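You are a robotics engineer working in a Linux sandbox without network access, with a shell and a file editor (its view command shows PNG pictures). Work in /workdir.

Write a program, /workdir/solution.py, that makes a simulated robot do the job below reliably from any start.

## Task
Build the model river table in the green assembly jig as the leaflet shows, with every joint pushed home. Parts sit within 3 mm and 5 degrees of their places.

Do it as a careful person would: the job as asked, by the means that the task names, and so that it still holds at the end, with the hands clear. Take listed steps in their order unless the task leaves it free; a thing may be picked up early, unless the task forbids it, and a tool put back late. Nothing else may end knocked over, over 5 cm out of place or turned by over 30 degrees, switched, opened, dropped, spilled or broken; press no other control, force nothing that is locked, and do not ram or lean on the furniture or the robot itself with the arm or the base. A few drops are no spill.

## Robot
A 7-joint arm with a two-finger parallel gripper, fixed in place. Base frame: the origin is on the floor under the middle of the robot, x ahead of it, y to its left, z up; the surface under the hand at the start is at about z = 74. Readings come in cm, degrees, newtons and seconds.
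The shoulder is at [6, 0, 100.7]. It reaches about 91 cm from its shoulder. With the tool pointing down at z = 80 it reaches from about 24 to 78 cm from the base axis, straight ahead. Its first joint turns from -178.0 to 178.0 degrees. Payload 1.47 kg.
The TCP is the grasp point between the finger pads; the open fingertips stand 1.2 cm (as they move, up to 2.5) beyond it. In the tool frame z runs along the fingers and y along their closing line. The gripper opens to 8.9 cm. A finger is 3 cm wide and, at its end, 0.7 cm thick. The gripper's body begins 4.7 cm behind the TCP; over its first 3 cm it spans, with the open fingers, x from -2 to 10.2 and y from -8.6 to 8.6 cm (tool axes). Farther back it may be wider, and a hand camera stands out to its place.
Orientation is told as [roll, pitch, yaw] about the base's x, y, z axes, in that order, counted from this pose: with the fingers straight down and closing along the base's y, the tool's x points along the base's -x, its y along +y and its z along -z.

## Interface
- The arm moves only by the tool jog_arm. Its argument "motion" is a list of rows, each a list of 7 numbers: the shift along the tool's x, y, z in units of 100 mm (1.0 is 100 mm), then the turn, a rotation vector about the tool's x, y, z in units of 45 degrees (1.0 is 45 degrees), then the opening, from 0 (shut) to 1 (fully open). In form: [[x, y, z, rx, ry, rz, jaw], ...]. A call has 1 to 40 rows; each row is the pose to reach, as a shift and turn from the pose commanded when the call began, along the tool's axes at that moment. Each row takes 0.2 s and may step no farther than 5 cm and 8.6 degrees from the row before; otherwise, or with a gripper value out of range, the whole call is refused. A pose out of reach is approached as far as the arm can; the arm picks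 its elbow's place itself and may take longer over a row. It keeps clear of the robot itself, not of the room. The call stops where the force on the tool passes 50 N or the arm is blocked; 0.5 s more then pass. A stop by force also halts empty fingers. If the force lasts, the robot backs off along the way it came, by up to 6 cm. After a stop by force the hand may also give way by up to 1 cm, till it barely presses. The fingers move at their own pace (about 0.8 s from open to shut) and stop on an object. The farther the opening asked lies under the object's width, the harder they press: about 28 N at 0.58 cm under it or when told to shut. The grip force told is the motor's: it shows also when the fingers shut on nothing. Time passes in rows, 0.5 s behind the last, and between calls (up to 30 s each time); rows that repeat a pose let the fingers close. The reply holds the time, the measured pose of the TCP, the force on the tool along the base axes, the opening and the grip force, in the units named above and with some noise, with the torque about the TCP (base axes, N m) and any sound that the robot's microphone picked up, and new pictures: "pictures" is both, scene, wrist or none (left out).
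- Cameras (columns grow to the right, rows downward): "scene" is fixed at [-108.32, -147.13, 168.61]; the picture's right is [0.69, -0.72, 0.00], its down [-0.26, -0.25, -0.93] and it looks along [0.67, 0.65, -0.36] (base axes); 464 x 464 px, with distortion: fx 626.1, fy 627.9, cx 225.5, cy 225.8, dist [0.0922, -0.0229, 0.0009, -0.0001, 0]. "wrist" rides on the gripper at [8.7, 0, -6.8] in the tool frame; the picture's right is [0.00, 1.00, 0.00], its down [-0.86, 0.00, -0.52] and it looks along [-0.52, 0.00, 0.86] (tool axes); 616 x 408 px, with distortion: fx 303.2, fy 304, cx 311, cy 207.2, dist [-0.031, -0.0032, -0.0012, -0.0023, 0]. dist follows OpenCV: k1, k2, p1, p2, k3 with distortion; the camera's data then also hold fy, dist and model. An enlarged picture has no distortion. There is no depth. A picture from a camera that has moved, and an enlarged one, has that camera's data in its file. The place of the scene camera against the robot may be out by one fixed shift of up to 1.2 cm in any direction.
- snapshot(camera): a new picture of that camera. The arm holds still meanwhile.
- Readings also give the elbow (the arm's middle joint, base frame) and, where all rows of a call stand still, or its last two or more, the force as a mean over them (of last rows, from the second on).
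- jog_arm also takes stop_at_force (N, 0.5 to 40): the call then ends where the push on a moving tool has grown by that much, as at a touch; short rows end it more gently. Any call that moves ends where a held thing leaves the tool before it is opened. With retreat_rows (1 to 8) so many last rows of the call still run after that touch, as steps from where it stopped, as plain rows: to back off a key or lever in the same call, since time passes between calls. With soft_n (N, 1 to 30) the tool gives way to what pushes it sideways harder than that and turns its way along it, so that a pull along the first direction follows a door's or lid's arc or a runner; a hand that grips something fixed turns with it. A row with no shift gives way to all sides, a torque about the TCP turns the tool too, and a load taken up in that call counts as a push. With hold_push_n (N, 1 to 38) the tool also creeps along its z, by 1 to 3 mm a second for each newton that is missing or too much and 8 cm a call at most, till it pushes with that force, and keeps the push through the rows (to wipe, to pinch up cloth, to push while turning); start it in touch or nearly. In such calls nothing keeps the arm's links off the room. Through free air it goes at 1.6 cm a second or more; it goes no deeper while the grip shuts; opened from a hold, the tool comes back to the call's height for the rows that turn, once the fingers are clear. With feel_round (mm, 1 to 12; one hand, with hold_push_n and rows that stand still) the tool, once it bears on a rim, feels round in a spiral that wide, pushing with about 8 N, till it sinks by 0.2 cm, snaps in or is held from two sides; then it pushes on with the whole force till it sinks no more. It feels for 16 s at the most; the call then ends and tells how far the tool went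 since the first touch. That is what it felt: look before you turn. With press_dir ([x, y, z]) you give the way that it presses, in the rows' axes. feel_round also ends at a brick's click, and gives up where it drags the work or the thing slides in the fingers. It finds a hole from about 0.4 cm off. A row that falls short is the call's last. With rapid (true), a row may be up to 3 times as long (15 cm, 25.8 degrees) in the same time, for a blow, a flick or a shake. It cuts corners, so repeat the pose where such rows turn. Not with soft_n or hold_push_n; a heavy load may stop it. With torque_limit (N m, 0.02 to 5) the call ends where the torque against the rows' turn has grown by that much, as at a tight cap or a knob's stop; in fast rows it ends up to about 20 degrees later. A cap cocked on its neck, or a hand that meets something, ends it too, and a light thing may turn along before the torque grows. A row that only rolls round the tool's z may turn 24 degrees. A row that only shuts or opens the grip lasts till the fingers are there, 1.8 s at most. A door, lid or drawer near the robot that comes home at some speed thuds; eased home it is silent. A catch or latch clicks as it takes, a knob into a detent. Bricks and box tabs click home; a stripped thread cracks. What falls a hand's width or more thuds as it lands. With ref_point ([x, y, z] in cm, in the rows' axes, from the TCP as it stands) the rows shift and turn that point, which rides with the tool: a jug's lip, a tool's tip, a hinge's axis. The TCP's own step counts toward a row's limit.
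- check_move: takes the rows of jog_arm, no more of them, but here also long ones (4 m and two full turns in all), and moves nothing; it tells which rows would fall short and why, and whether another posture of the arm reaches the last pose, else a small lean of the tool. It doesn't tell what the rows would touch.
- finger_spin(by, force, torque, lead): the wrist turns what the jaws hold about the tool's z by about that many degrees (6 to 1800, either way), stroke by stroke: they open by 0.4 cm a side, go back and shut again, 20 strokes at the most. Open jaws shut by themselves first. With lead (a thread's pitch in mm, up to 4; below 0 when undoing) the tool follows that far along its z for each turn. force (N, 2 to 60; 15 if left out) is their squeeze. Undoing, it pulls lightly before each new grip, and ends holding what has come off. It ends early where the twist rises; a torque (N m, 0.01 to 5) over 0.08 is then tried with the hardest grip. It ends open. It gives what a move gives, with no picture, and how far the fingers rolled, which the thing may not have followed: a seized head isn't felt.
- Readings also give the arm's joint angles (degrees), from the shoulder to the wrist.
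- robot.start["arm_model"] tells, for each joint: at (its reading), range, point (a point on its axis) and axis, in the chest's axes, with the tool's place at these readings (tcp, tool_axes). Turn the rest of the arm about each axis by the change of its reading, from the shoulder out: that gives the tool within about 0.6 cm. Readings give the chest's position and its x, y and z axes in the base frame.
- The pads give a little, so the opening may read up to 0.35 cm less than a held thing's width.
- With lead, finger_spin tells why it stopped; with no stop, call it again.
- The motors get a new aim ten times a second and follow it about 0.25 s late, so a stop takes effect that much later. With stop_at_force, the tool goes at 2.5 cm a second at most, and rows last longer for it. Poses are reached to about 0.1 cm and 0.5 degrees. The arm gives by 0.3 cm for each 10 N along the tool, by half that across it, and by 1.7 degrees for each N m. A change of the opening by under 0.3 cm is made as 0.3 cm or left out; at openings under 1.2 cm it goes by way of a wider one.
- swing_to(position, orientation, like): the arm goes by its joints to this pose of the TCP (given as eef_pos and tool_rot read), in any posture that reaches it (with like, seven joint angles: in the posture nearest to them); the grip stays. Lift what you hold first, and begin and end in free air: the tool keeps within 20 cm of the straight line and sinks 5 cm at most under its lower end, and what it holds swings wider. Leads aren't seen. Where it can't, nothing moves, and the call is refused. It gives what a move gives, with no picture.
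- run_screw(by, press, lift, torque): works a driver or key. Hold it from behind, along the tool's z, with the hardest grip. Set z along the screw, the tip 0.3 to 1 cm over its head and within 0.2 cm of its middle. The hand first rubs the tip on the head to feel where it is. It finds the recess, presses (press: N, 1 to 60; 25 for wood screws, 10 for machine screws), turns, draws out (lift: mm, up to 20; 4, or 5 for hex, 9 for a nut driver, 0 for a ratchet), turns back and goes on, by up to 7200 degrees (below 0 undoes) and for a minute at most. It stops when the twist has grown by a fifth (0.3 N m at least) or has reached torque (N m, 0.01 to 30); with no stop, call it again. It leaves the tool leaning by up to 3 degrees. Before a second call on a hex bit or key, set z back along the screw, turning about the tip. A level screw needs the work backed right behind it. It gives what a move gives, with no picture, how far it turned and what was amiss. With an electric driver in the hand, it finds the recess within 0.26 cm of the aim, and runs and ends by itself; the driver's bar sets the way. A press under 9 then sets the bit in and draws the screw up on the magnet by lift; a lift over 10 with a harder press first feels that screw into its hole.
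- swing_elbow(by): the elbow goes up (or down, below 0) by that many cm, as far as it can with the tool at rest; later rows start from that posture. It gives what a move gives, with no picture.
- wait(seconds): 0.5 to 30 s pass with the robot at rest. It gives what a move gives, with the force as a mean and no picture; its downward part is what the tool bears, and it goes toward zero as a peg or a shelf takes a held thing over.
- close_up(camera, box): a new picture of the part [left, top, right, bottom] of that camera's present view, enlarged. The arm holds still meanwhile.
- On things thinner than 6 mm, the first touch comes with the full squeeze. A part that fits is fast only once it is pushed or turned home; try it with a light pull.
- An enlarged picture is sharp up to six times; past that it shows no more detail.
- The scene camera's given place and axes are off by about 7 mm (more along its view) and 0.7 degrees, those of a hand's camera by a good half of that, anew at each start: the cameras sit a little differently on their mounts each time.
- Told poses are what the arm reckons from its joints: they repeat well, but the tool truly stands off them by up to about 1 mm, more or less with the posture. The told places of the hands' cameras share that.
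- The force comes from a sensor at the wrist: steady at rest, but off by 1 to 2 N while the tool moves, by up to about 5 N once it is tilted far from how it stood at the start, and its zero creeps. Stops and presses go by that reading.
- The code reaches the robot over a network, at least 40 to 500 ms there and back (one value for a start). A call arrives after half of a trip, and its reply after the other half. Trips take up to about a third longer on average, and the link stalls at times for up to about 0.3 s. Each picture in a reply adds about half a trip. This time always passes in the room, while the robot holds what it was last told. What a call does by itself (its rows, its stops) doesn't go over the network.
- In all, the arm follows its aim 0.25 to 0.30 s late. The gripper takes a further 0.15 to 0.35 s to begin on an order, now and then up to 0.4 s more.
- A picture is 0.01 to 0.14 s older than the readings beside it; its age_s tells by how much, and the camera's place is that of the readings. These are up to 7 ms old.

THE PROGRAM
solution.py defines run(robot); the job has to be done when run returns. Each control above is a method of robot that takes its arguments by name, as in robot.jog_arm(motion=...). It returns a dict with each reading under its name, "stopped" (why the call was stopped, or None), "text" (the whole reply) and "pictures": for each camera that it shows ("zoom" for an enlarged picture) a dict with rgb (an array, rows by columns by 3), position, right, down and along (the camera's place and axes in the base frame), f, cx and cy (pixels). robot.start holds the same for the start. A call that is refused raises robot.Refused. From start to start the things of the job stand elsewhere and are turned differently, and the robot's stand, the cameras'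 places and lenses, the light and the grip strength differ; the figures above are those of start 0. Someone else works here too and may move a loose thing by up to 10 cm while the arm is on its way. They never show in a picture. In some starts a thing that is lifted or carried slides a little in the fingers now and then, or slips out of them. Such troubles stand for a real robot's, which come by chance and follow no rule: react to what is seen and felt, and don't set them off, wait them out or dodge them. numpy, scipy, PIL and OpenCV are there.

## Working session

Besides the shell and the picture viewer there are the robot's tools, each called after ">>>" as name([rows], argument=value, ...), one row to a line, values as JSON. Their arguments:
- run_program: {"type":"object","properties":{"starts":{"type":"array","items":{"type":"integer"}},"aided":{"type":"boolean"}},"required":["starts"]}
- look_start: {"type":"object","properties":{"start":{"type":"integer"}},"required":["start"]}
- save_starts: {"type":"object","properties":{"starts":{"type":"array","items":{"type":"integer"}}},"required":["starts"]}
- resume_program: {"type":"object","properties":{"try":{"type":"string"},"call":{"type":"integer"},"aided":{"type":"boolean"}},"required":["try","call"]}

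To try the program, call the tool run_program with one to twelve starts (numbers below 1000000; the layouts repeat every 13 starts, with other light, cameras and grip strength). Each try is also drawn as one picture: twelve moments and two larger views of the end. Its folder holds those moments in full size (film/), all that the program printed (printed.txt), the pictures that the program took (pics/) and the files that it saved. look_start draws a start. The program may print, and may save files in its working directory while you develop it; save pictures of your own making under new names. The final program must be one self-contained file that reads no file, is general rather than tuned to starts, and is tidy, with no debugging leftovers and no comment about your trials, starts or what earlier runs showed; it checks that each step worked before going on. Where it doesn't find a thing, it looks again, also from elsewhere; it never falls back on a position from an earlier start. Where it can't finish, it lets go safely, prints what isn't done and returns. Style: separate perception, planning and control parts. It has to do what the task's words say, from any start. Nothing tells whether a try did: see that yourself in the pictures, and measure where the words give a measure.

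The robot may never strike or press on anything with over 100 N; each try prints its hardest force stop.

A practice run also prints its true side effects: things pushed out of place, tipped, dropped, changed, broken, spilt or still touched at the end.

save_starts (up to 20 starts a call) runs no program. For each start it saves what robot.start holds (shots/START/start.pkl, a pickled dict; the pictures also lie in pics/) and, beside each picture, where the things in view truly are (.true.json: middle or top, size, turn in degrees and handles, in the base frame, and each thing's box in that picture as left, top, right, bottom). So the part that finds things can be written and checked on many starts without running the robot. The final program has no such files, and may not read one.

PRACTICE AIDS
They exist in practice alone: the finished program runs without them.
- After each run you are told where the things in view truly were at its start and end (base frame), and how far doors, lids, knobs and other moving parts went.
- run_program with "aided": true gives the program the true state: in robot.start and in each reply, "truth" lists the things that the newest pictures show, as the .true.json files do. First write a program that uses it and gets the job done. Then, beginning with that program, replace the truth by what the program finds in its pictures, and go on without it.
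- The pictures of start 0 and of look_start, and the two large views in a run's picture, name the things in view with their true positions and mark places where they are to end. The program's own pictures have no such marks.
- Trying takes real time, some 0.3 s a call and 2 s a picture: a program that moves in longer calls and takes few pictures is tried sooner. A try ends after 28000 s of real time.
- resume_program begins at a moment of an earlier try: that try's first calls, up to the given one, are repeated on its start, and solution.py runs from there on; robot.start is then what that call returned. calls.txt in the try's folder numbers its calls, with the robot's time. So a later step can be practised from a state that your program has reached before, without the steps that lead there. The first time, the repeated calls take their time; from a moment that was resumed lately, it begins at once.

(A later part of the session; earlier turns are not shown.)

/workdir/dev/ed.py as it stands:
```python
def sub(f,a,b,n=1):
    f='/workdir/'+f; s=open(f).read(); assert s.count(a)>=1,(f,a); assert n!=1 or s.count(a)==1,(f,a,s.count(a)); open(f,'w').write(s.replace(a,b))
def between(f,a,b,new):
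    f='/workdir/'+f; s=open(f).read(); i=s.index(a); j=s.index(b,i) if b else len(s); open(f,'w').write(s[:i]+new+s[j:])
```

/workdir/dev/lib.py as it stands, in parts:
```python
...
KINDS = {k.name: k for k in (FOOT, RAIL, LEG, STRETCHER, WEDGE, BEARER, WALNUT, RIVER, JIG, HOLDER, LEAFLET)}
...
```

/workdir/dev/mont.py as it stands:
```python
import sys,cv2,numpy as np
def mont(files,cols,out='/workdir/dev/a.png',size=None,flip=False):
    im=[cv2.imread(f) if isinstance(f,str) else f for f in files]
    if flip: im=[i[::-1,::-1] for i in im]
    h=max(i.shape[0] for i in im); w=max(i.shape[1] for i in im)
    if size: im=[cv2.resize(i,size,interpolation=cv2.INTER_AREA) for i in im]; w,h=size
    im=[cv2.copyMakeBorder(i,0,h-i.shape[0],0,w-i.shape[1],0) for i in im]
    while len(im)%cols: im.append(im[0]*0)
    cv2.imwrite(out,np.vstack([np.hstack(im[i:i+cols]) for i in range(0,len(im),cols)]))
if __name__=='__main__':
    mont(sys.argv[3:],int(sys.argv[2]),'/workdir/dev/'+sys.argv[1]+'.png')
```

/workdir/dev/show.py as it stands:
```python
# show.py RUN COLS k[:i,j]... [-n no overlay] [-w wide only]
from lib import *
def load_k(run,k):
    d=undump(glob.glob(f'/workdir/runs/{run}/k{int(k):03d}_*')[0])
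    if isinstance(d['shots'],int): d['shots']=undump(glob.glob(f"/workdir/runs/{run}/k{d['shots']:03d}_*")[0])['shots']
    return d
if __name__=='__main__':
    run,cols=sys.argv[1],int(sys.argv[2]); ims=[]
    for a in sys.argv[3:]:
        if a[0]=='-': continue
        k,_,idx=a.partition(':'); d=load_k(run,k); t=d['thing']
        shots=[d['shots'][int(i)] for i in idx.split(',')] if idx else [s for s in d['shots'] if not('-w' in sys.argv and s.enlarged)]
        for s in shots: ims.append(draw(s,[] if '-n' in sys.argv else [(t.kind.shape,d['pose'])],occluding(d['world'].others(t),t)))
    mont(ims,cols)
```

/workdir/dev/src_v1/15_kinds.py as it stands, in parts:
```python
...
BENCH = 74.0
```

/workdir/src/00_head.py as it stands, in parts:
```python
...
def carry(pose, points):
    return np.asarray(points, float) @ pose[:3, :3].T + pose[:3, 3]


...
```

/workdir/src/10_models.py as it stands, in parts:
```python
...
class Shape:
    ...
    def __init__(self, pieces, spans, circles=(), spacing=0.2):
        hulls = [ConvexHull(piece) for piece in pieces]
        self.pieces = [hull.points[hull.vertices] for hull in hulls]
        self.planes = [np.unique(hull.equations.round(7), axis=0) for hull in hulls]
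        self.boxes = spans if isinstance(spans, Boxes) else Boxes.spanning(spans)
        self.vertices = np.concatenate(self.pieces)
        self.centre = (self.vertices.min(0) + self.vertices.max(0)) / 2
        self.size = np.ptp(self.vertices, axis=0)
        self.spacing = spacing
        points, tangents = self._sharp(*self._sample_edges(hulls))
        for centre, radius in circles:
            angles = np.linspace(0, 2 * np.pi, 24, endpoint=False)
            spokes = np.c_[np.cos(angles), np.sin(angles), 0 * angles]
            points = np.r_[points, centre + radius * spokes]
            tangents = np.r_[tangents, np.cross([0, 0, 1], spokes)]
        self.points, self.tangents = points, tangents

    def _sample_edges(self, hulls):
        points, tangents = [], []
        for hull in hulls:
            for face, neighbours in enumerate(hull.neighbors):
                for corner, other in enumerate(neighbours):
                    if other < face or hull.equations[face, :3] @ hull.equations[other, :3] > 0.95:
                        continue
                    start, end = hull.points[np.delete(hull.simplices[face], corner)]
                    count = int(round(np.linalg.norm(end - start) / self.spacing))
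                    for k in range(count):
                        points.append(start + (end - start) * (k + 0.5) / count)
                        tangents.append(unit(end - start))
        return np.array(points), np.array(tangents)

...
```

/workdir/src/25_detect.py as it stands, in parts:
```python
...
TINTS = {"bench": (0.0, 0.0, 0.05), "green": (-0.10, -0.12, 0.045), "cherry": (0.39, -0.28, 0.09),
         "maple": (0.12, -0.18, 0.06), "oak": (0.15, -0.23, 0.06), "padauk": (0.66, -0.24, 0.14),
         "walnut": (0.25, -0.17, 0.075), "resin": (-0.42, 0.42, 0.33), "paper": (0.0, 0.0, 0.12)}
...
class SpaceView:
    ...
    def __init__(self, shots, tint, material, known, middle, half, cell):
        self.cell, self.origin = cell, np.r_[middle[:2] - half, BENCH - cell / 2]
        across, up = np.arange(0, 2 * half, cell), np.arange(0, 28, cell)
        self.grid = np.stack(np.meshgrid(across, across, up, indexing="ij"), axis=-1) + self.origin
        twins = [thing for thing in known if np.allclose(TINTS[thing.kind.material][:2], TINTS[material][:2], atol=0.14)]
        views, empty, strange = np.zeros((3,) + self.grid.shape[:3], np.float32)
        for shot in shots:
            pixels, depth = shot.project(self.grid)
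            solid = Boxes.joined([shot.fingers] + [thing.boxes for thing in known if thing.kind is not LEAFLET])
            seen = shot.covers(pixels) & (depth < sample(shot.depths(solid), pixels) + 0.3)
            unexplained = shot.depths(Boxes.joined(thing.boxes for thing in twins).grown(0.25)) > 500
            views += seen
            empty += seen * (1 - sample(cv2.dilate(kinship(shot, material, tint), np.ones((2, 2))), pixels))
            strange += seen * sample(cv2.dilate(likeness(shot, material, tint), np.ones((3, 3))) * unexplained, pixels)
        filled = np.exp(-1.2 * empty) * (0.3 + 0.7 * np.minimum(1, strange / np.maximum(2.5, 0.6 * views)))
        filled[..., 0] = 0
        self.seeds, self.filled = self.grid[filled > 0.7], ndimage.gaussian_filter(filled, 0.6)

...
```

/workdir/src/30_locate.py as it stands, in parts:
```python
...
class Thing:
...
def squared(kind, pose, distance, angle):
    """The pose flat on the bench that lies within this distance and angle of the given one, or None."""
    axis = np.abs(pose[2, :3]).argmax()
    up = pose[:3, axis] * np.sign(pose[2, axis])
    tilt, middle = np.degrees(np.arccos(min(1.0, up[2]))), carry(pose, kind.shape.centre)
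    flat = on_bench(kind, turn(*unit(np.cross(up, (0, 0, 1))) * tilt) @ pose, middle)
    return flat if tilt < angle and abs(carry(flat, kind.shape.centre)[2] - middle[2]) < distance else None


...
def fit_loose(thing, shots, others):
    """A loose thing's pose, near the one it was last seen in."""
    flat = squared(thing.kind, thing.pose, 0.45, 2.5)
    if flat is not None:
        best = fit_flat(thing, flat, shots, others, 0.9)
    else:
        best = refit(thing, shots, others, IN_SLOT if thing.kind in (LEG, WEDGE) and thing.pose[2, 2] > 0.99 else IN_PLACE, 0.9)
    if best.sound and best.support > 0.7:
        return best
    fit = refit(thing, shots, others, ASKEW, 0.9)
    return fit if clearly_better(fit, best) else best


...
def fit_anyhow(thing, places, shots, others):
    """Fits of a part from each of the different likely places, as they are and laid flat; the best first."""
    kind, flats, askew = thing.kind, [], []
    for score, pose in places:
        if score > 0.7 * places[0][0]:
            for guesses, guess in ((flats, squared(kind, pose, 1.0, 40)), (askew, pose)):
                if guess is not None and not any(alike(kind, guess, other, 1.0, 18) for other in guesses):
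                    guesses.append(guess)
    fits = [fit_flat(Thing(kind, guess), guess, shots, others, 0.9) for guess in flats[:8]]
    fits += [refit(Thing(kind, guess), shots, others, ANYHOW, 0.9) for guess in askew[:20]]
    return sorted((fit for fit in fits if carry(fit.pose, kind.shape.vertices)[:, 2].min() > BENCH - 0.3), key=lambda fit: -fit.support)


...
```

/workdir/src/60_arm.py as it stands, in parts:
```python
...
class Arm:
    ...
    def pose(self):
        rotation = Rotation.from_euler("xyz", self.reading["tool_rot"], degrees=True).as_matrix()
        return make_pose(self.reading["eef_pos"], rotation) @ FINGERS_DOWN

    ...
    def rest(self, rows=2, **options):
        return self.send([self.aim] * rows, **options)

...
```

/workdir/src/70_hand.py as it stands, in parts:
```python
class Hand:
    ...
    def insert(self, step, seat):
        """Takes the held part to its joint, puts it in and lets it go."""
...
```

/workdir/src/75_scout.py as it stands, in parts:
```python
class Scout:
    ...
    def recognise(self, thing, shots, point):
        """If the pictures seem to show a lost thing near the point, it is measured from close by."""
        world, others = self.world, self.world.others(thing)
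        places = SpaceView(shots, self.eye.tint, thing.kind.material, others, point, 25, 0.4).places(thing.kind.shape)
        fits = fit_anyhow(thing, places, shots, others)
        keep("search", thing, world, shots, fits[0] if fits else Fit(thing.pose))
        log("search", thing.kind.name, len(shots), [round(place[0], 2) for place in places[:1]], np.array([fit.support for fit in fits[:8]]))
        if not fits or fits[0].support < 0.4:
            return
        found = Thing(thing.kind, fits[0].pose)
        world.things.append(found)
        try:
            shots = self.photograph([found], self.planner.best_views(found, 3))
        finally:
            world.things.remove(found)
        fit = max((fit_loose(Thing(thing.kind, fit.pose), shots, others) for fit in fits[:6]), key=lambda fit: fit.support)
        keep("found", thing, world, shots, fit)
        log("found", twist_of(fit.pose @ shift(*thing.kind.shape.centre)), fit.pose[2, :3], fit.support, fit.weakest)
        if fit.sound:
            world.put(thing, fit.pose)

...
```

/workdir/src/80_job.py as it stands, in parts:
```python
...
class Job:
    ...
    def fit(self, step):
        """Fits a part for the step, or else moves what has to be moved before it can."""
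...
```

```bash
cd /workdir && cat dev/lib.py dev/t31.py dev/t29.py; ls runs/027_start7 | head -80; tail -40 runs/027_start7/printed.txt | cut -c1-200
```

```text
import glob,sys,pickle,time
sys.path.insert(0,'/workdir/dev')
exec(''.join(open(f).read() for f in sorted(glob.glob('/workdir/src/[0-9]*.py'))+['/workdir/dev/x_state.py']))
from mont import mont
np.set_printoptions(precision=3,suppress=True,linewidth=160)
X11=pose_of([0.189,0.375,-0.101,0.3,-0.11,-0.222])
def pk(f): return list(pickle.load(open(f,'rb'))['pictures'].values())[0]
def LS(n,ids,run='007_start11'): return [Shot(pk(f'/workdir/runs/{run}/{n}_{i}.pkl'),X11,8.88) for i in ids]
def draw(shot,items,occ=(),sc=1):
    im=np.ascontiguousarray(cv2.resize(shot.rgb[...,::-1],None,fx=sc,fy=sc,interpolation=cv2.INTER_CUBIC))
    for shape,pose in items:
        v=visible_edges(shape,pose,shot,occ)
        for p in shot.project(carry(pose,shape.points[v]))[0]:
            cv2.circle(im,tuple(int(round(x)) for x in ((p+.5)*sc-.5)*16),12,(255,255,0),-1,cv2.LINE_AA,4)
    return im
def edge_report(shape,pose,shots,occ=(),sym=True):
    rows={}
    for shot in shots:
        v=visible_edges(shape,pose,shot,occ)
        if v.sum()<8: continue
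        m=match_edges(shape,pose,np.eye(4),shot,v,0.08)
        tan={tuple(p):t for p,t in zip(shape.points,shape.tangents)}
        for p,o,s,sl in zip(m.points,m.offsets,m.strengths,m.slopes):
            t=tan[tuple(p)]; ax=np.argmax(np.abs(t))
            if abs(t[ax])<0.999: key=('slant',)
            else: key=('xyz'[ax],)+tuple(np.round(np.abs(np.delete(p,ax)),2))
            k=np.argmin(np.abs(o)+10*(s<0.2))
            sg=np.sign(p+1e-9)
            if s[k]>0.2 and abs(o[k])<0.12: rows.setdefault(key,[]).append((*(sl[:3]*sg),o[k]))
    for k,r in sorted(rows.items(),key=str):
        r=np.array(r)
        if len(r)>6:
            d=np.linalg.solve(r[:,:3].T@r[:,:3]+0.03*len(r)*np.eye(3),r[:,:3].T@r[:,3])
            print('   ',k[0],np.array(k[1:]),len(r),d, ' <<<' if np.abs(d).max()>0.015 else '')
def survey_shots(s,run='010',X=np.eye(4)):
    d=pickle.load(open(f'/workdir/runs/{run}_start{s}/survey.pkl','rb'))
    out=[]
    for r in d['views']:
        out.append(Shot(r['pictures']['wrist'],X,r['finger_gap']))
    th={}
    for r in [d['start']]+d['views']:
        for t in r['truth']: th[(t['name'],tuple(t['centre']))]=t
    return out,list(th.values())
KINDS = {k.name: k for k in (FOOT, RAIL, LEG, STRETCHER, WEDGE, BEARER, WALNUT, RIVER, JIG, HOLDER, LEAFLET)}
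def load_world(s):
    w=World(); w.things=[Thing(KINDS[n],p) for n,p in pickle.load(open(f'/workdir/dev/world{s}.pkl','rb'))]
    for t in w.things:
        z={JIG:74.9,LEG:74.8,WEDGE:74.8}.get(t.kind,74)
        t.pose=shift(*t.pose[:2,3],z)@turn(z=heading(t.pose[:3,0]))
    w.jig=w.things[0]; w.jig.seat=w.jig.pose
    k=Kinematics(pickle.load(open(f'/workdir/shots/{s}/start.pkl','rb')))
    return w,Planner(k,w)
def load_keep(f):
    d=pickle.load(open(f,'rb')); shots=[]
    for p in d['shots']:
        s=Shot.__new__(Shot); s.__dict__.update(p); s.fingers=Boxes(**p['fingers']); s._blurred={}; shots.append(s)
    d['shots']=shots; d['kind']=KINDS[d['kind']]; d['others']=[Thing(KINDS[n],p,seat=q) for n,p,q in d['others']]
    return d

NAMES={'table foot':FOOT,'table leg':LEG,'tusk wedge':WEDGE,'top bearer':BEARER,'walnut top half':WALNUT,'foot rail':RAIL,'slotted stretcher':STRETCHER,'resin river':RIVER,'slotted block':HOLDER}
def true_world(s):
    w,pl=load_world(s); tr=survey_shots(s)[1]; ds=[]
    for t in w.things:
        c=[np.array(x['centre'][:2])-t.middle[:2] for x in tr if NAMES.get(x['name']) is t.kind]
        if c:
            d=min(c,key=np.linalg.norm); t.pose=shift(*d)@t.pose; ds.append(d)
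    for t in w.things:
        if t.kind in(JIG,LEAFLET): t.pose=shift(*np.mean(ds,0))@t.pose
    w.jig.seat=w.jig.pose; w.set_bounds()
    return w,pl
def plan_pic(w,extra=(),sc=7):
    im=np.full((int(150*sc*0.75),int(160*sc*0.8),3),255,np.uint8)
    def px(p): return np.round(np.c_[(64-p[:,1])*sc,(105-p[:,0])*sc]).astype(np.int32)
    for r in (30,60,72): cv2.circle(im,tuple(map(int,px(np.array([[6.,0]]))[0])),r*sc,(200,200,200))
    for boxes,col in [(t.boxes,(0,0,0) if t.seat is None else (0,140,0)) for t in w.things]+[(w.clutter,(255,0,255))]+[(e,(0,0,255)) for e in extra]:
        for c in boxes.corners().reshape(-1,8,3): cv2.polylines(im,[cv2.convexHull(px(c))],True,col)
    for t in w.things: cv2.putText(im,t.kind.name[:3],tuple(map(int,px(t.middle[None])[0])),0,.45,(255,0,0))
    return im
from show import *
j=undump('/workdir/runs/027_start7/c1004.pkl'); tint=j.hand.eye.tint
for k in (30,20):
    d=load_k('027_start7',k); t=d['thing']; sh=d['shots']; oth=d['world'].others(t)
    sp=SpaceView(sh,tint,t.kind.material,oth,np.r_[t.middle[:2],76],25,0.4); pl=sp.places(t.kind.shape)
    seen=[]
    for s,p in pl:
        m=carry(p,t.kind.shape.centre)
        if all(np.linalg.norm(m-x)>2 for x in seen): seen.append(m); print(round(s,2),m,p[2,:3])
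    for f in fit_anyhow(t,pl,sh,oth)[:8]: print('   ',round(f.support,2),round(f.weakest,2),round(f.seen,1),carry(f.pose,t.kind.shape.centre),f.pose[2,:3])
from lib import *
import collections
def why(pl,thing):
    self=pl; shape, obstacles = thing.kind.shape, self.world.obstacles(thing)
    neighbours = Boxes.joined(other.boxes for other in self.world.others(thing))
    least = min(0.3, thing.boxes.gap_to(neighbours) - 0.01); C=collections.Counter()
    for grip in clasps(thing):
        tool, hand, load = thing.pose @ grip.tool, hand_boxes(grip.width), shape.boxes.at(invert(grip.shut))
        rest = on_bench(thing.kind, rests(thing.kind, grip.shut)[0][1], thing.middle)
        def f():
            if lowest_point(hand.at(tool))<BENCH+.2: return 'bench'
            if lowest_point(hand.at(rest @ grip.shut)) < BENCH + 0.2: return 'bench later'
            if hand.at(tool).gap_to(obstacles) < 0.2: return 'obst'
            if hand_boxes(grip.width + 0.6).gap_to(load) < 0.03: return 'own'
            if load.at(tool).gap_to(neighbours) < least: return 'neigh'
            r=self.room(tool, grip.width, obstacles)
            if r<0.2: return 'reach' if r<-9 else 'forearm'
            free = [gap for gap in np.arange(grip.width, FULL_GAP, 0.2) if hand_boxes(gap).at(tool).gap_to(thing.boxes) > 0.05]
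            opening, lifted = free and self.opening(tool, free[0], obstacles, (0.6, 0.3)), shift(z=2.0) @ tool
            if not opening: return 'opening'
            if not self.is_clear(tool, lifted, grip.width, obstacles, load): return 'lift'
            if self.way_out(lifted, grip.width, obstacles, load) is None: return 'out'
            if self.way_out(backed(tool, 4), opening, obstacles) is None: return 'in'
            return 'ok'
        C[int(grip.cost//30),f()]+=1
    print(sorted(C.items()))
if __name__=='__main__':
    j=undump('/workdir/runs/026_start7/c0499.pkl'); t=j.world.loose(LEG)[0]; print(t.pose); why(j.planner,t)
c0530.pkl
c0570.pkl
c0618.pkl
c0634.pkl
c0688.pkl
c0738.pkl
c0760.pkl
c0808.pkl
c0840.pkl
c0859.pkl
c0909.pkl
c0971.pkl
c1004.pkl
calls.txt
film
film.png
k001_sight_leg.pkl
k002_hold_leg.pkl
k003_hold_leg.pkl
k004_sight_leg.pkl
k005_hold_leg.pkl
k006_hold_leg.pkl
k007_sight_leg.pkl
k008_hold_leg.pkl
k009_hold_leg.pkl
k010_inspect_leg.pkl
k011_sight_stretcher.pkl
k012_search_stretcher.pkl
k013_found_stretcher.pkl
k014_sight_stretcher.pkl
k015_hold_stretcher.pkl
k016_hold_stretcher.pkl
k017_inspect_stretcher.pkl
k018_sight_wedge.pkl
k019_hold_wedge.pkl
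k020_search_wedge.pkl
k021_found_wedge.pkl
k022_inspect_foot.pkl
k023_inspect_foot.pkl
k024_inspect_footrail.pkl
k025_inspect_leg.pkl
k026_inspect_leg.pkl
k027_inspect_stretcher.pkl
k028_sight_wedge.pkl
k029_hold_wedge.pkl
k030_search_wedge.pkl
k031_found_wedge.pkl
k032_sight_wedge.pkl
k033_hold_wedge.pkl
k034_hold_wedge.pkl
k035_inspect_wedge.pkl
k036_inspect_foot.pkl
k037_inspect_foot.pkl
k038_inspect_footrail.pkl
k039_inspect_leg.pkl
k040_inspect_leg.pkl
k041_inspect_stretcher.pkl
k042_inspect_wedge.pkl
pics
printed.txt
solution.py
loose slotted block 0.87 0.84 443.7 0.01
loose wedge 0.63 0.5 85.7 0.08
[k30] search wedge 6 [np.float32(0.83)] [0.98 0.88 0.81 0.81 0.78 0.76 0.53 0.46]
[k31] found [ 50.41 -29.55  74.2   89.39 -22.79 -29.35] [-0.08  1.   -0.02] 0.85 0.76
[c909]
==== step 6 wedge t 1315.8
[k32] sight wedge [ 0.02 -0.05  0.   -0.09  0.04 -0.29] 0.93 0.79
at grip wedge 0.0 2.3 True [ 0.01 -0.02 -0.04  0.06 -0.08 -0.19] 0.72 0.38 [ 0.02 -0.05 -0.   -0.86  0.13 -0.07]
shut 0.72 0.7 21.1 [-0.3, 1.2, 0.4]
[k33] hold [-0.01  0.   -0.08  0.   -0.01 -0.  ] 0.95 0.88
[k34] hold [-0.   -0.   -0.    0.01  0.    0.01] 0.93 0.91
trim [0.03 0.02]
wedge over 0.01 0 [ 10.68  -0.07   8.27   5.64   0.69 179.83] [-0.2, 1.2, 0.3]
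wedge down True [ 10.68  -0.07   5.32   5.64   0.69 179.83] [-0.3, 1.4, 0.1]
doubt wedge [-0.08 -0.03 -0.45 -0.19  0.46  0.6 ] 0.61 0.33 22.3 [0.06 0.02 0.03 0.47 1.66 1.48]
[k35] inspect wedge [ 0.03  0.02 -0.45  0.21 -0.37 -0.42] 0.7 0.38 41.5 0.05
[c971]
[k36] inspect foot [ 0.01 -0.02 -0.02  0.07 -0.1   0.52] 0.72 0.6 110.8 0.01
[k37] inspect foot [-0.08  0.04 -0.02  0.12  0.03  0.5 ] 0.71 0.6 110.6 0.01
[k38] inspect foot rail [-0.03  0.04 -0.01  0.6   0.13 -0.24] 0.59 0.35 280.0 0.01
[k39] inspect leg [ 0.06 -0.05 -0.   -0.    0.02  0.29] 0.62 0.57 256.4 0.01
[k40] inspect leg [-0.12  0.03  0.04 -0.07 -0.09  1.12] 0.66 0.45 155.8 0.01
[k41] inspect stretcher [ 0.08 -0.05  0.02  0.19  0.09  0.04] 0.57 0.35 254.2 0.01
[k42] inspect wedge [-0.02  0.03 -0.47  0.69 -0.07 -0.38] 0.66 0.49 30.4 0.02
[c1004]
Setback: the hand can't get at the wedge.
[c1004]
Setback: the hand can't get at the wedge.
[c1004]
Setback: the hand can't get at the wedge.
[c1004]
Setback: the hand can't get at the wedge.
[c1004]
Setback: the hand can't get at the wedge.
[c1004]
Setback: the hand can't get at the wedge.
[c1004]
Setback: the hand can't get at the wedge.
[c1004]
RESULT False open ['wedge', 'bearer', 'bearer', 'walnut half', 'walnut half', 'river'] cpu 254
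```

View /workdir/start0/pics/000_wrist.png

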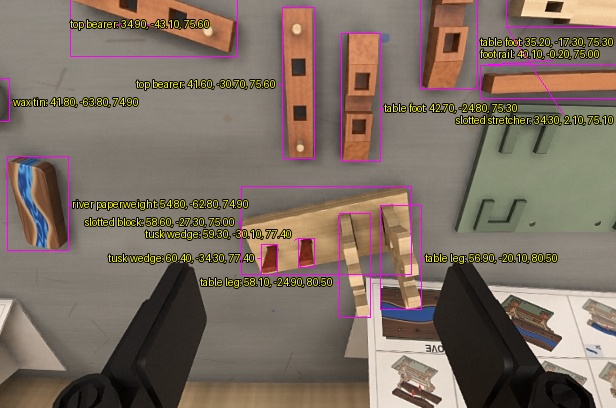

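```bash
cd /workdir && ls; ls start0/pics shots/0 shots/0/pics; grep -rl "82.25\|82\.2" --include=*.json --include=*.txt . | head; python3 -c "
import json,glob
for f in glob.glob('shots/0/pics/*true.json'):
    print(f); print(open(f).read()[:1500])"
```

```text
dev
pics
runs
shots
solution.py
src
start0
shots/0:
pics
start.pkl

shots/0/pics:
000_scene.json
000_scene.png
000_scene.true.json
000_wrist.json
000_wrist.png
000_wrist.true.json

start0/pics:
000_scene.json
000_scene.png
000_wrist.json
000_wrist.png
./runs/019_start5/calls.txt
./runs/020_start5/calls.txt
./runs/020_start5/printed.txt
./runs/020_start5/pics/617_zoom.json
./runs/021_start5/calls.txt
./runs/011_start11/printed.txt
./runs/011_start11/pics/381_zoom.json
./runs/011_start11/pics/387_zoom.json
./runs/016_start5/calls.txt
./runs/016_start5/pics/210_wrist.json
shots/0/pics/000_wrist.true.json
{"time_s": 0.0, "things": [{"name": "table foot", "centre": [35.2, -17.3, 75.3], "size": [2.6, 12.0, 2.6], "yaw": 93.0, "tilt": 0, "foot_top_z": [74.0, 76.6], "box": [420, -9, 477, 89]}, {"name": "table leg", "centre": [56.9, -20.1, 80.5], "size": [1.2, 9.4, 11.4], "yaw": -76.0, "tilt": 0, "foot_top_z": [74.8, 86.1], "box": [380, 205, 421, 309]}, {"name": "tusk wedge", "centre": [59.3, -30.1, 77.4], "size": [1.7, 0.7, 5.2], "yaw": -76.0, "tilt": 0, "foot_top_z": [74.8, 80.0], "box": [298, 238, 314, 267]}, {"name": "top bearer", "centre": [41.6, -30.7, 75.6], "size": [2.6, 13.6, 3.2], "yaw": -89.0, "tilt": 0, "foot_top_z": [74.0, 77.2], "box": [282, 7, 314, 158]}, {"name": "walnut top half", "centre": [47.2, 23.0, 74.8], "size": [30.0, 6.3, 1.6], "yaw": 1.0, "tilt": 0, "foot_top_z": [74.0, 75.6]}, {"name": "table foot", "centre": [42.7, -24.8, 75.3], "size": [2.6, 12.0, 2.6], "yaw": -90.0, "tilt": 0, "foot_top_z":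 [74.0, 76.6], "box": [341, 33, 380, 161]}, {"name": "table leg", "centre": [58.1, -24.9, 80.5], "size": [1.2, 9.4, 11.4], "yaw": -76.0, "tilt": 0, "foot_top_z": [74.8, 86.1], "box": [339, 213, 370, 317]}, {"name": "tusk wedge", "centre": [60.4, -34.3, 77.4], "size": [1.7, 0.7, 5.2], "yaw": -76.0, "tilt": 0, "foot_top_z": [74.8, 80.0], "box": [261, 244, 277, 274]}, {"name": "top bearer", "centre": [34.9, -43.1, 75.6], "size": [2.6, 13.6, 3.2], "yaw": -18.0, "tilt": 0, "foot_top_z": [74.0, 77.2], "box": [70, -10, 237, 56]}, {"name": "walnut top half", "centre": [58.8, 
shots/0/pics/000_scene.true.json
{"time_s": 0.0, "things": [{"name": "table foot", "centre": [35.2, -17.3, 75.3], "size": [2.6, 12.0, 2.6], "yaw": 93.0, "tilt": 0, "foot_top_z": [74.0, 76.6], "box": [224, 261, 252, 280]}, {"name": "table leg", "centre": [56.9, -20.1, 80.5], "size": [1.2, 9.4, 11.4], "yaw": -76.0, "tilt": 0, "foot_top_z": [74.8, 86.1], "box": [277, 223, 292, 255]}, {"name": "tusk wedge", "centre": [59.3, -30.1, 77.4], "size": [1.7, 0.7, 5.2], "yaw": -76.0, "tilt": 0, "foot_top_z": [74.8, 80.0], "box": [309, 246, 314, 258]}, {"name": "top bearer", "centre": [41.6, -30.7, 75.6], "size": [2.6, 13.6, 3.2], "yaw": -89.0, "tilt": 0, "foot_top_z": [74.0, 77.2], "box": [264, 265, 296, 287]}, {"name": "walnut top half", "centre": [47.2, 23.0, 74.8], "size": [30.0, 6.3, 1.6], "yaw": 1.0, "tilt": 0, "foot_top_z": [74.0, 75.6], "box": [151, 217, 215, 244]}, {"name": "table foot", "centre": [42.7, -24.8, 75.3], "size": [2.6, 12.0, 2.6], "yaw": -90.0, "tilt": 0, "foot_top_z": [74.0, 76.6], "box": [254, 261, 283, 280]}, {"name": "table leg", "centre": [58.1, -24.9, 80.5], "size": [1.2, 9.4, 11.4], "yaw": -76.0, "tilt": 0, "foot_top_z": [74.8, 86.1], "box": [291, 225, 305, 257]}, {"name": "tusk wedge", "centre":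 [60.4, -34.3, 77.4], "size": [1.7, 0.7, 5.2], "yaw": -76.0, "tilt": 0, "foot_top_z": [74.8, 80.0], "box": [320, 249, 325, 261]}, {"name": "top bearer", "centre": [34.9, -43.1, 75.6], "size": [2.6, 13.6, 3.2], "yaw": -18.0, "tilt": 0, "foot_top_z": [74.0, 77.2], "box": [282, 282, 314, 308]}, {"name": 
```

```bash
cd /workdir && ls -la dev/*.png pics | head -40; ls dev; ls runs
```

```text
-rw-r--r-- 1 agent agent 2162453 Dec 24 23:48 dev/a.png
-rw-r--r-- 1 agent agent  773832 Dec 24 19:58 dev/b.png
-rw-r--r-- 1 agent agent 1157519 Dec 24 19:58 dev/c.png
-rw-r--r-- 1 agent agent 4410523 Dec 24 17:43 dev/m_scene.png
-rw-r--r-- 1 agent agent 4917767 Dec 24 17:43 dev/m_wrist.png

pics:
total 8
drwxr-xr-x 2 agent agent 4096 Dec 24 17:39 .
drwxr-xr-x 8 agent agent 4096 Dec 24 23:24 ..
a.png
b.png
base.py
build.sh
c.png
cal.py
dropsim.py
ed.py
lay.py
lib.py
lib_add.py
m_scene.png
m_wrist.png
mk.sh
mkd.sh
mont.py
ov.py
plansim.py
rect.py
refit.py
show.py
src_v1
t1.py
t10.py
t11.py
t12.py
t13.py
t14.py
t15.py
t16.py
t17.py
t18.py
t19.py
t2.py
t20.py
t21.py
t22.py
t23.py
t24.py
t25.py
t26.py
t27.py
t28.py
t29.py
t3.py
t30.py
t31.py
t4.py
t5.py
t6.py
t7.py
t8.py
t9.py
world0.pkl
world1.pkl
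world10.pkl
world11.pkl
world2.pkl
world3.pkl
world4.pkl
world5.pkl
world6.pkl
world7.pkl
world8.pkl
world9.pkl
x_dev.py
x_dev2.py
x_drop.py
x_hand.py
x_leaf.py
x_state.py
x_survey.py
x_w.py
002_start1
003_start11
004_start11
005_start11
006_start11
007_start11
008_start11
009_start11
010_start0
010_start1
010_start10
010_start11
010_start2
010_start3
010_start4
010_start5
010_start6
010_start7
010_start8
010_start9
011_start11
012_start11
013_start11
014_start11
015_start0
015_start5
016_start0
016_start5
017_start5
018_start11
019_start5
020_start5
021_start5
022_start11
023_start11
024_start1
024_start2
025_start1
025_start3
026_start7
027_start7
```

```bash
cd /workdir && cat dev/x_leaf.py dev/rect.py | head -80; for r in 002_start1 003_start11 004_start11 005_start11 006_start11 007_start11 008_start11 009_start11; do echo $r; ls runs/$r | head -12 | tr '\n' ' '; ls runs/$r/pics | wc -l; done
```

```text
def run(robot):
    job=Job(robot); sc=job.scout; w=job.world
    sc.survey()
    leaf=[t for t in w.things if t.kind is LEAFLET][0]
    board=leaf.pose@turn(x=-26.8)
    h=heading(leaf.pose[:3,1]); n=0
    for x,z in ((-5,13.3),(5,13.3),(15,13.3),(-15,4.5),(-2.5,4.5)):
        p=carry(board,(x,0,z))
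        for dist,pitch in ((15,-32),(18,-32),(18,-20),(22,-20),(26,-15)):
            if sc.visit(view_pose(p,dist,h,pitch)):
                wide=sc.eye.look(); n+=1; print(n,dist,pitch)
                cv2.imwrite(f'w{n}.png',wide.rgb[::-1,::-1,::-1])
                for j,(dx,dz,f) in enumerate(((0,0,1.6),(0,0,2.6),(2,-0.7,5),(-1.8,1,5))):
                    s=sc.eye.enlarge(wide,wide.project(carry(board,(x+dx,0,z+dz)))[0],f*dist/15)
                    cv2.imwrite(f'z{n}_{j}.png',s.rgb[::-1,::-1,::-1])
                break
import sys; sys.path.insert(0,'/workdir/dev')
from cal import *
from mont import mont
X11=np.r_[0.189,0.375,-0.101,np.radians([0.3,-0.11,-0.222])]
def load(f):
    r=pickle.load(open(f+'.pkl','rb')); return list(r['pictures'].values())[0]
def project(pic,P,X=X11):
    p,R=corr(pic,X); d=(P-p)@R; x=d[...,0]/d[...,2]; y=d[...,1]/d[...,2]
    if 'dist' in pic:
        k1,k2,p1,p2,k3=pic['dist']; r2=x*x+y*y; g=1+k1*r2+k2*r2*r2
        x,y=x*g+2*p1*x*y+p2*(r2+2*x*x),y*g+p1*(r2+2*y*y)+2*p2*x*y
    return pic['f']*x+pic['cx'],pic.get('fy',pic['f'])*y+pic['cy']
def rect(pics,o,e1,e2,r1,r2,s=80,X=X11,grid=1.0,gain=1):
    a=np.arange(r1[0],r1[1],1/s); b=np.arange(r2[1],r2[0],-1/s)
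    P=np.array(o)+a[None,:,None]*np.array(e1)+b[:,None,None]*np.array(e2)
    out=np.zeros(P.shape,np.uint8)
    for pic in pics:
        u,v=project(pic,P,X); h,w=pic['rgb'].shape[:2]
        im=cv2.remap(pic['rgb'],u.astype(np.float32),v.astype(np.float32),cv2.INTER_CUBIC)
        ok=(u>1)&(v>1)&(u<w-2)&(v<h-2); out[ok]=im[ok]
    out=np.ascontiguousarray(out[...,::-1])
    if gain!=1: out=(255*(out/255)**(1/gain)).astype(np.uint8)
    if grid:
        for x in np.arange(np.ceil(r1[0]),r1[1],grid):
            for y in np.arange(np.ceil(r2[0]),r2[1],grid):
                c=(int(round((x-r1[0])*s)),int(round((r2[1]-y)*s))); cv2.drawMarker(out,c,(255,255,0),cv2.MARKER_CROSS,5,1)
            cv2.putText(out,f'{x:g}',(int((x-r1[0])*s),12),0,0.4,(0,255,255),1)
        for y in np.arange(np.ceil(r2[0]),r2[1],grid): cv2.putText(out,f'{y:g}',(0,int((r2[1]-y)*s)),0,0.4,(0,255,255),1)
    return out
def D(a): return np.array([np.cos(np.radians(a)),np.sin(np.radians(a)),0])
Z=np.array([0,0,1.])
def L(n,ids,run='007_start11'): return [load(f'/workdir/runs/{run}/{n}_{i}') for i in ids]
002_start1
pics 4
003_start11
calls.txt film film.png leaf.pkl leaf_wrist.png leafz.pkl leafz_zoom.png pics printed.txt solution.py 8
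004_start11
calls.txt film film.png l1.pkl l1_zoom.png l2.pkl l2_zoom.png leaf.pkl leaf_wrist.png p0.png p1.png p2.png 26
005_start11
calls.txt film film.png j0.pkl j0_0.pkl j0_0_zoom.png j0_1.pkl j0_1_zoom.png j0_2.pkl j0_2_zoom.png j0_3.pkl j0_3_zoom.png 80
006_start11
calls.txt film film.png j0.pkl j0_0.pkl j0_0_zoom.png j0_1.pkl j0_1_zoom.png j0_2.pkl j0_2_zoom.png j0_3.pkl j0_3_zoom.png 144
007_start11
bearS.pkl bearS_0.pkl bearS_0_zoom.png bearS_1.pkl bearS_1_zoom.png bearS_2.pkl bearS_2_zoom.png bearS_wrist.png bearT.pkl bearT_0.pkl bearT_0_zoom.png bearT_1.pkl 142
008_start11
calls.txt end.pkl end_wrist.png film film.png g0.15.pkl g0.15_wrist.png g0.3.pkl g0.3_wrist.png g0.5.pkl g0.5_wrist.png g0.75.pkl 60
009_start11
calls.txt film film.png pics printed.txt solution.py 110
```

```bash
cd /workdir && ls runs/*/z[0-9]_*.png runs/*/w[0-9].png 2>/dev/null | tr '\n' ' '; ls runs/004_start11
```

```text
runs/018_start11/w1.png runs/018_start11/w2.png runs/018_start11/w3.png runs/018_start11/z1_0.png runs/018_start11/z1_1.png runs/018_start11/z1_2.png runs/018_start11/z1_3.png runs/018_start11/z2_0.png runs/018_start11/z2_1.png runs/018_start11/z2_2.png runs/018_start11/z2_3.png runs/018_start11/z3_0.png runs/018_start11/z3_1.png runs/018_start11/z3_2.png runs/018_start11/z3_3.png calls.txt
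film
film.png
l1.pkl
l1_zoom.png
l2.pkl
l2_zoom.png
leaf.pkl
leaf_wrist.png
p0.png
p1.png
p2.png
p3.png
p4.png
p5.png
p6.png
p7.png
pics
printed.txt
solution.py
```

```bash
cd /workdir && python3 -c "
import cv2,numpy as np
ims=[cv2.imread(f'runs/018_start11/{n}.png') for n in ('z1_0','z1_1','z2_0','z2_1','z3_0','z3_1')]
cv2.imwrite('dev/a.png',np.vstack([np.hstack(ims[i:i+2]) for i in (0,2,4)]))
print(ims[0].shape)"
```

```text
(411, 616, 3)
```

View /workdir/dev/a.png

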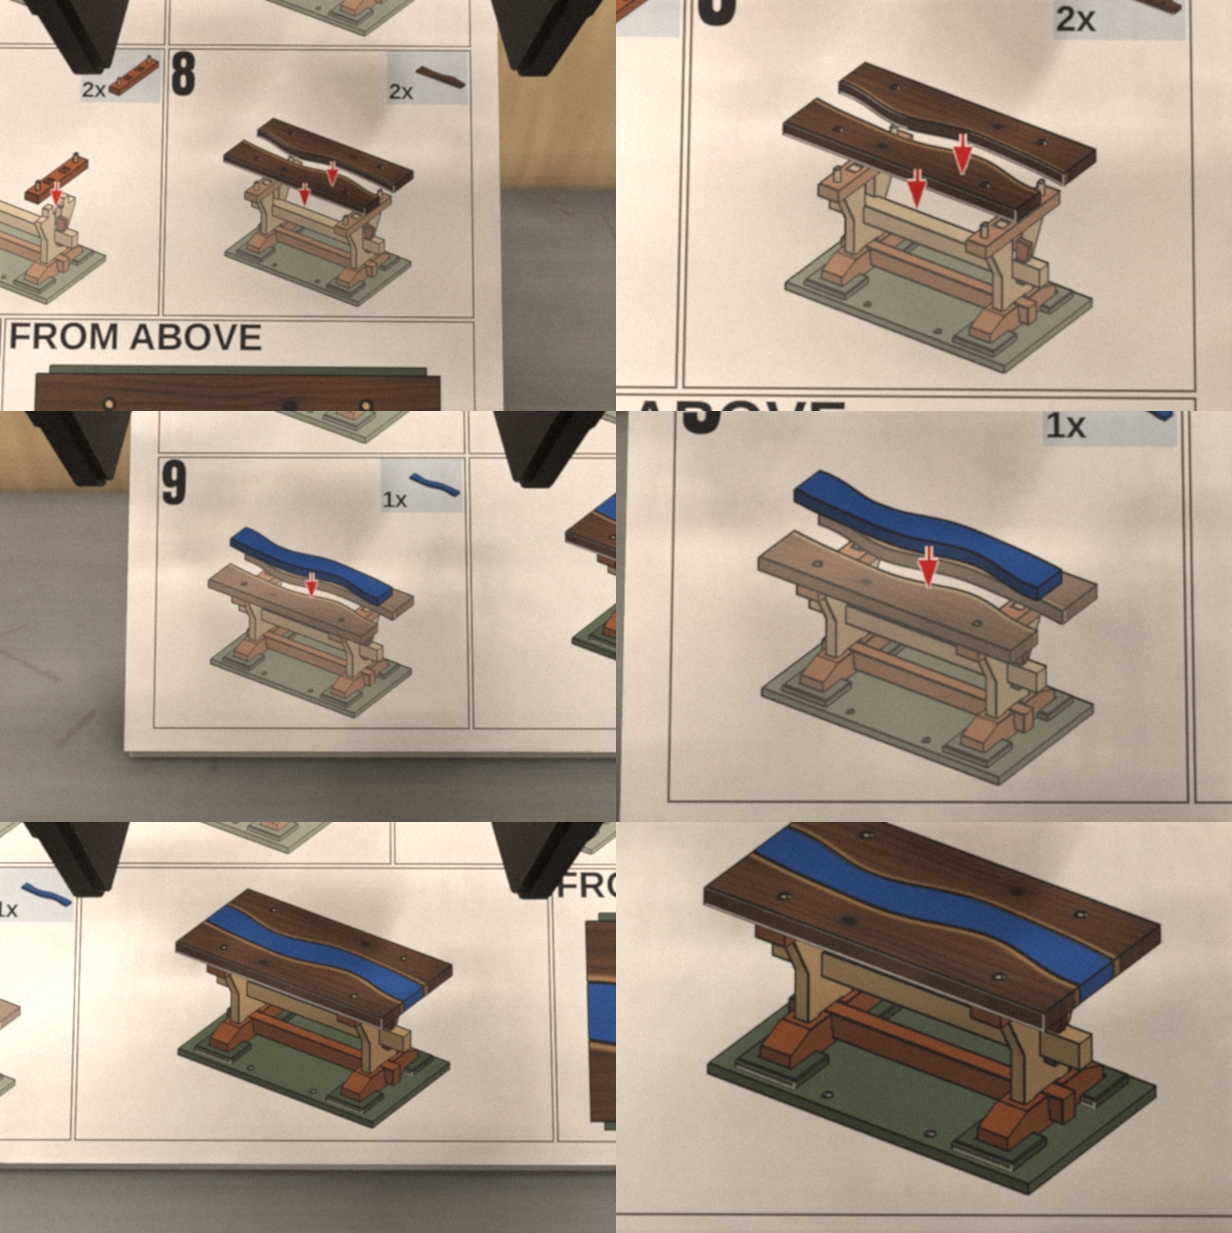

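```bash
cd /workdir && cat > /tmp/e1.py <<'EOF'
import sys; sys.path.insert(0,'/workdir/dev')
from ed import *
sub('src/10_models.py','''        self.spacing = spacing
        points, tangents''','''        self.spacing = spacing
        self.bases = self._stable_faces()
        points, tangents''')
sub('src/10_models.py','''    def _sample_edges(self, hulls):''','''    def _stable_faces(self):
        """The outward normals of the faces on which the solid can rest."""
        planes = np.unique(ConvexHull(self.vertices).equations.round(6), axis=0)
        normals, offsets = planes[:, :3], planes[:, 3]
        under = self.centre - normals * (normals @ self.centre + offsets)[:, None]
        return normals[(under @ normals.T + offsets < 1e-3).all(1)]

    def _sample_edges(self, hulls):''')
sub('src/30_locate.py','''    axis = np.abs(pose[2, :3]).argmax()
    up = pose[:3, axis] * np.sign(pose[2, axis])
''','''    up = max(-kind.shape.bases @ pose[:3, :3].T, key=lambda normal: normal[2])
''')
sub('src/30_locate.py','''squared(thing.kind, thing.pose, 0.45, 2.5)''','''squared(thing.kind, thing.pose, 0.45, max(2.5, 40 / thing.kind.shape.size.max()))''')
sub('src/30_locate.py','''    return sorted((fit for fit in fits if carry(fit.pose, kind.shape.vertices)[:, 2].min() > BENCH - 0.3), key=lambda fit: -fit.support)
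''','''    return best_first([fit for fit in fits if carry(fit.pose, kind.shape.vertices)[:, 2].min() > BENCH - 0.3])


def best_first(fits):
    """Fits by their support; one that hides most of the part behind other things proves little."""
    most = max((fit.seen for fit in fits), default=0.0)
    return sorted(fits, key=lambda fit: -fit.support * min(fit.seen, 0.4 * most))
''')
sub('src/75_scout.py','''        fit = max((fit_loose(Thing(thing.kind, fit.pose), shots, others) for fit in fits[:6]), key=lambda fit: fit.support)
''','''        fit = best_first([fit_loose(Thing(thing.kind, fit.pose), shots, others) for fit in fits[:6]])[0]
''')
sub('src/25_detect.py','''TINTS[material][:2], atol=0.14)]''','''TINTS[material][:2], atol=2.2 * TINTS[material][2])]''')
EOF
python3 /tmp/e1.py; cd dev; python3 - <<'EOF'
from lib import *
for k in KINDS.values(): print(k.name, len(k.shape.bases), np.round(k.shape.bases,2).tolist() if len(k.shape.bases)<12 else '')
for m in TINTS: print(m,[n for n in TINTS if np.allclose(TINTS[n][:2],TINTS[m][:2],atol=2.2*TINTS[m][2])], [n for n in TINTS if np.allclose(TINTS[n][:2],TINTS[m][:2],atol=0.14)])
EOF
python3 t31.py
```

```text
foot 8 [[-1.0, 0.0, 0.0], [0.0, -1.0, -0.0], [-0.0, -0.71, 0.71], [-0.0, -0.0, -1.0], [-0.0, -0.0, 1.0], [-0.0, 0.71, 0.71], [-0.0, 1.0, -0.0], [1.0, 0.0, 0.0]]
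foot rail 6 [[-1.0, -0.0, -0.0], [0.0, -1.0, 0.0], [0.0, -0.0, -1.0], [0.0, 0.0, 1.0], [0.0, 1.0, 0.0], [1.0, 0.0, 0.0]]
leg 8 [[-0.98, 0.0, -0.2], [-0.63, -0.0, 0.78], [-0.0, -1.0, 0.0], [0.0, 0.0, -1.0], [0.0, 0.0, 1.0], [0.0, 1.0, 0.0], [0.63, -0.0, 0.78], [0.98, 0.0, -0.2]]
stretcher 6 [[-1.0, 0.0, -0.0], [0.0, -1.0, 0.0], [-0.0, -0.0, -1.0], [0.0, -0.0, 1.0], [-0.0, 1.0, -0.0], [1.0, -0.0, -0.0]]
wedge 6 [[-1.0, 0.0, -0.07], [-0.0, -1.0, 0.0], [-0.0, -0.0, -1.0], [0.0, 0.0, 1.0], [-0.0, 1.0, -0.0], [1.0, 0.0, -0.07]]
bearer 4 [[-0.0, -0.86, 0.5], [-0.0, -0.0, -1.0], [-0.0, 0.0, 1.0], [-0.0, 0.86, 0.5]]
walnut half 6 [[-1.0, -0.0, -0.0], [0.0, 0.0, -1.0], [-0.0, -0.0, 1.0], [-0.0, 1.0, -0.0], [0.02, -1.0, 0.0], [1.0, 0.0, 0.0]]
river 6 [[-1.0, -0.0, -0.0], [-0.02, -1.0, 0.0], [0.0, 0.0, -1.0], [0.0, 0.0, 1.0], [0.02, 1.0, 0.0], [1.0, 0.0, 0.0]]
jig 6 [[-1.0, 0.0, 0.0], [0.0, -1.0, 0.0], [-0.0, -0.0, -1.0], [0.0, 0.0, 1.0], [-0.0, 1.0, -0.0], [1.0, 0.0, 0.0]]
slotted block 6 [[-1.0, 0.0, 0.0], [0.0, -1.0, 0.0], [-0.0, -0.0, -1.0], [0.0, 0.0, 1.0], [0.0, 1.0, 0.0], [1.0, 0.0, 0.0]]
leaflet 4 [[-1.0, 0.0, -0.0], [0.0, -0.89, 0.45], [-0.0, 0.89, -0.45], [1.0, 0.0, -0.0]]
bench ['bench', 'paper'] ['bench', 'green', 'paper']
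green ['green'] ['bench', 'green', 'paper']
cherry ['cherry', 'walnut'] ['cherry', 'walnut']
maple ['maple', 'oak', 'walnut'] ['maple', 'oak', 'walnut']
oak ['maple', 'oak', 'walnut'] ['maple', 'oak', 'walnut']
padauk ['cherry', 'padauk'] ['padauk']
walnut ['cherry', 'maple', 'oak', 'walnut'] ['cherry', 'maple', 'oak', 'walnut']
resin ['bench', 'green', 'maple', 'oak', 'walnut', 'resin', 'paper'] ['resin']
paper ['bench', 'green', 'maple', 'oak', 'walnut', 'paper'] ['bench', 'green', 'paper']
0.83 [ 50.52  -29.532  74.771] [-0.881  0.472  0.03 ]
    0.81 0.66 129.1 [ 50.468 -29.667  74.165] [-0.082 -0.997 -0.014]
    0.81 0.65 128.4 [ 50.467 -29.668  74.167] [ 0.063  0.998 -0.013]
    0.79 0.62 127.7 [ 50.463 -29.674  74.165] [ 0.006  1.    -0.011]
    0.78 0.65 122.5 [ 50.46  -29.667  74.189] [-0. -1. -0.]
    0.52 0.38 124.7 [ 50.46  -29.693  74.187] [ 0.03  -0.999  0.015]
    0.51 0.38 121.1 [ 50.457 -29.69   74.214] [ 0. -1.  0.]
    0.49 0.36 124.7 [ 50.459 -29.69   74.177] [-0.014 -1.     0.014]
    0.35 0.23 119.7 [ 50.251 -29.49   74.57 ] [-0.998 -0.     0.067]
0.79 [ 48.928 -30.196  74.856] [0.995 0.051 0.08 ]
    0.79 0.55 122.7 [ 48.807 -30.274  74.466] [ 0.998 -0.     0.067]
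    0.79 0.53 122.7 [ 48.811 -30.274  74.433] [ 0.997 -0.015  0.072]
    0.62 0.45 120.8 [ 48.803 -30.293  74.583] [-0.998 -0.     0.067]
```

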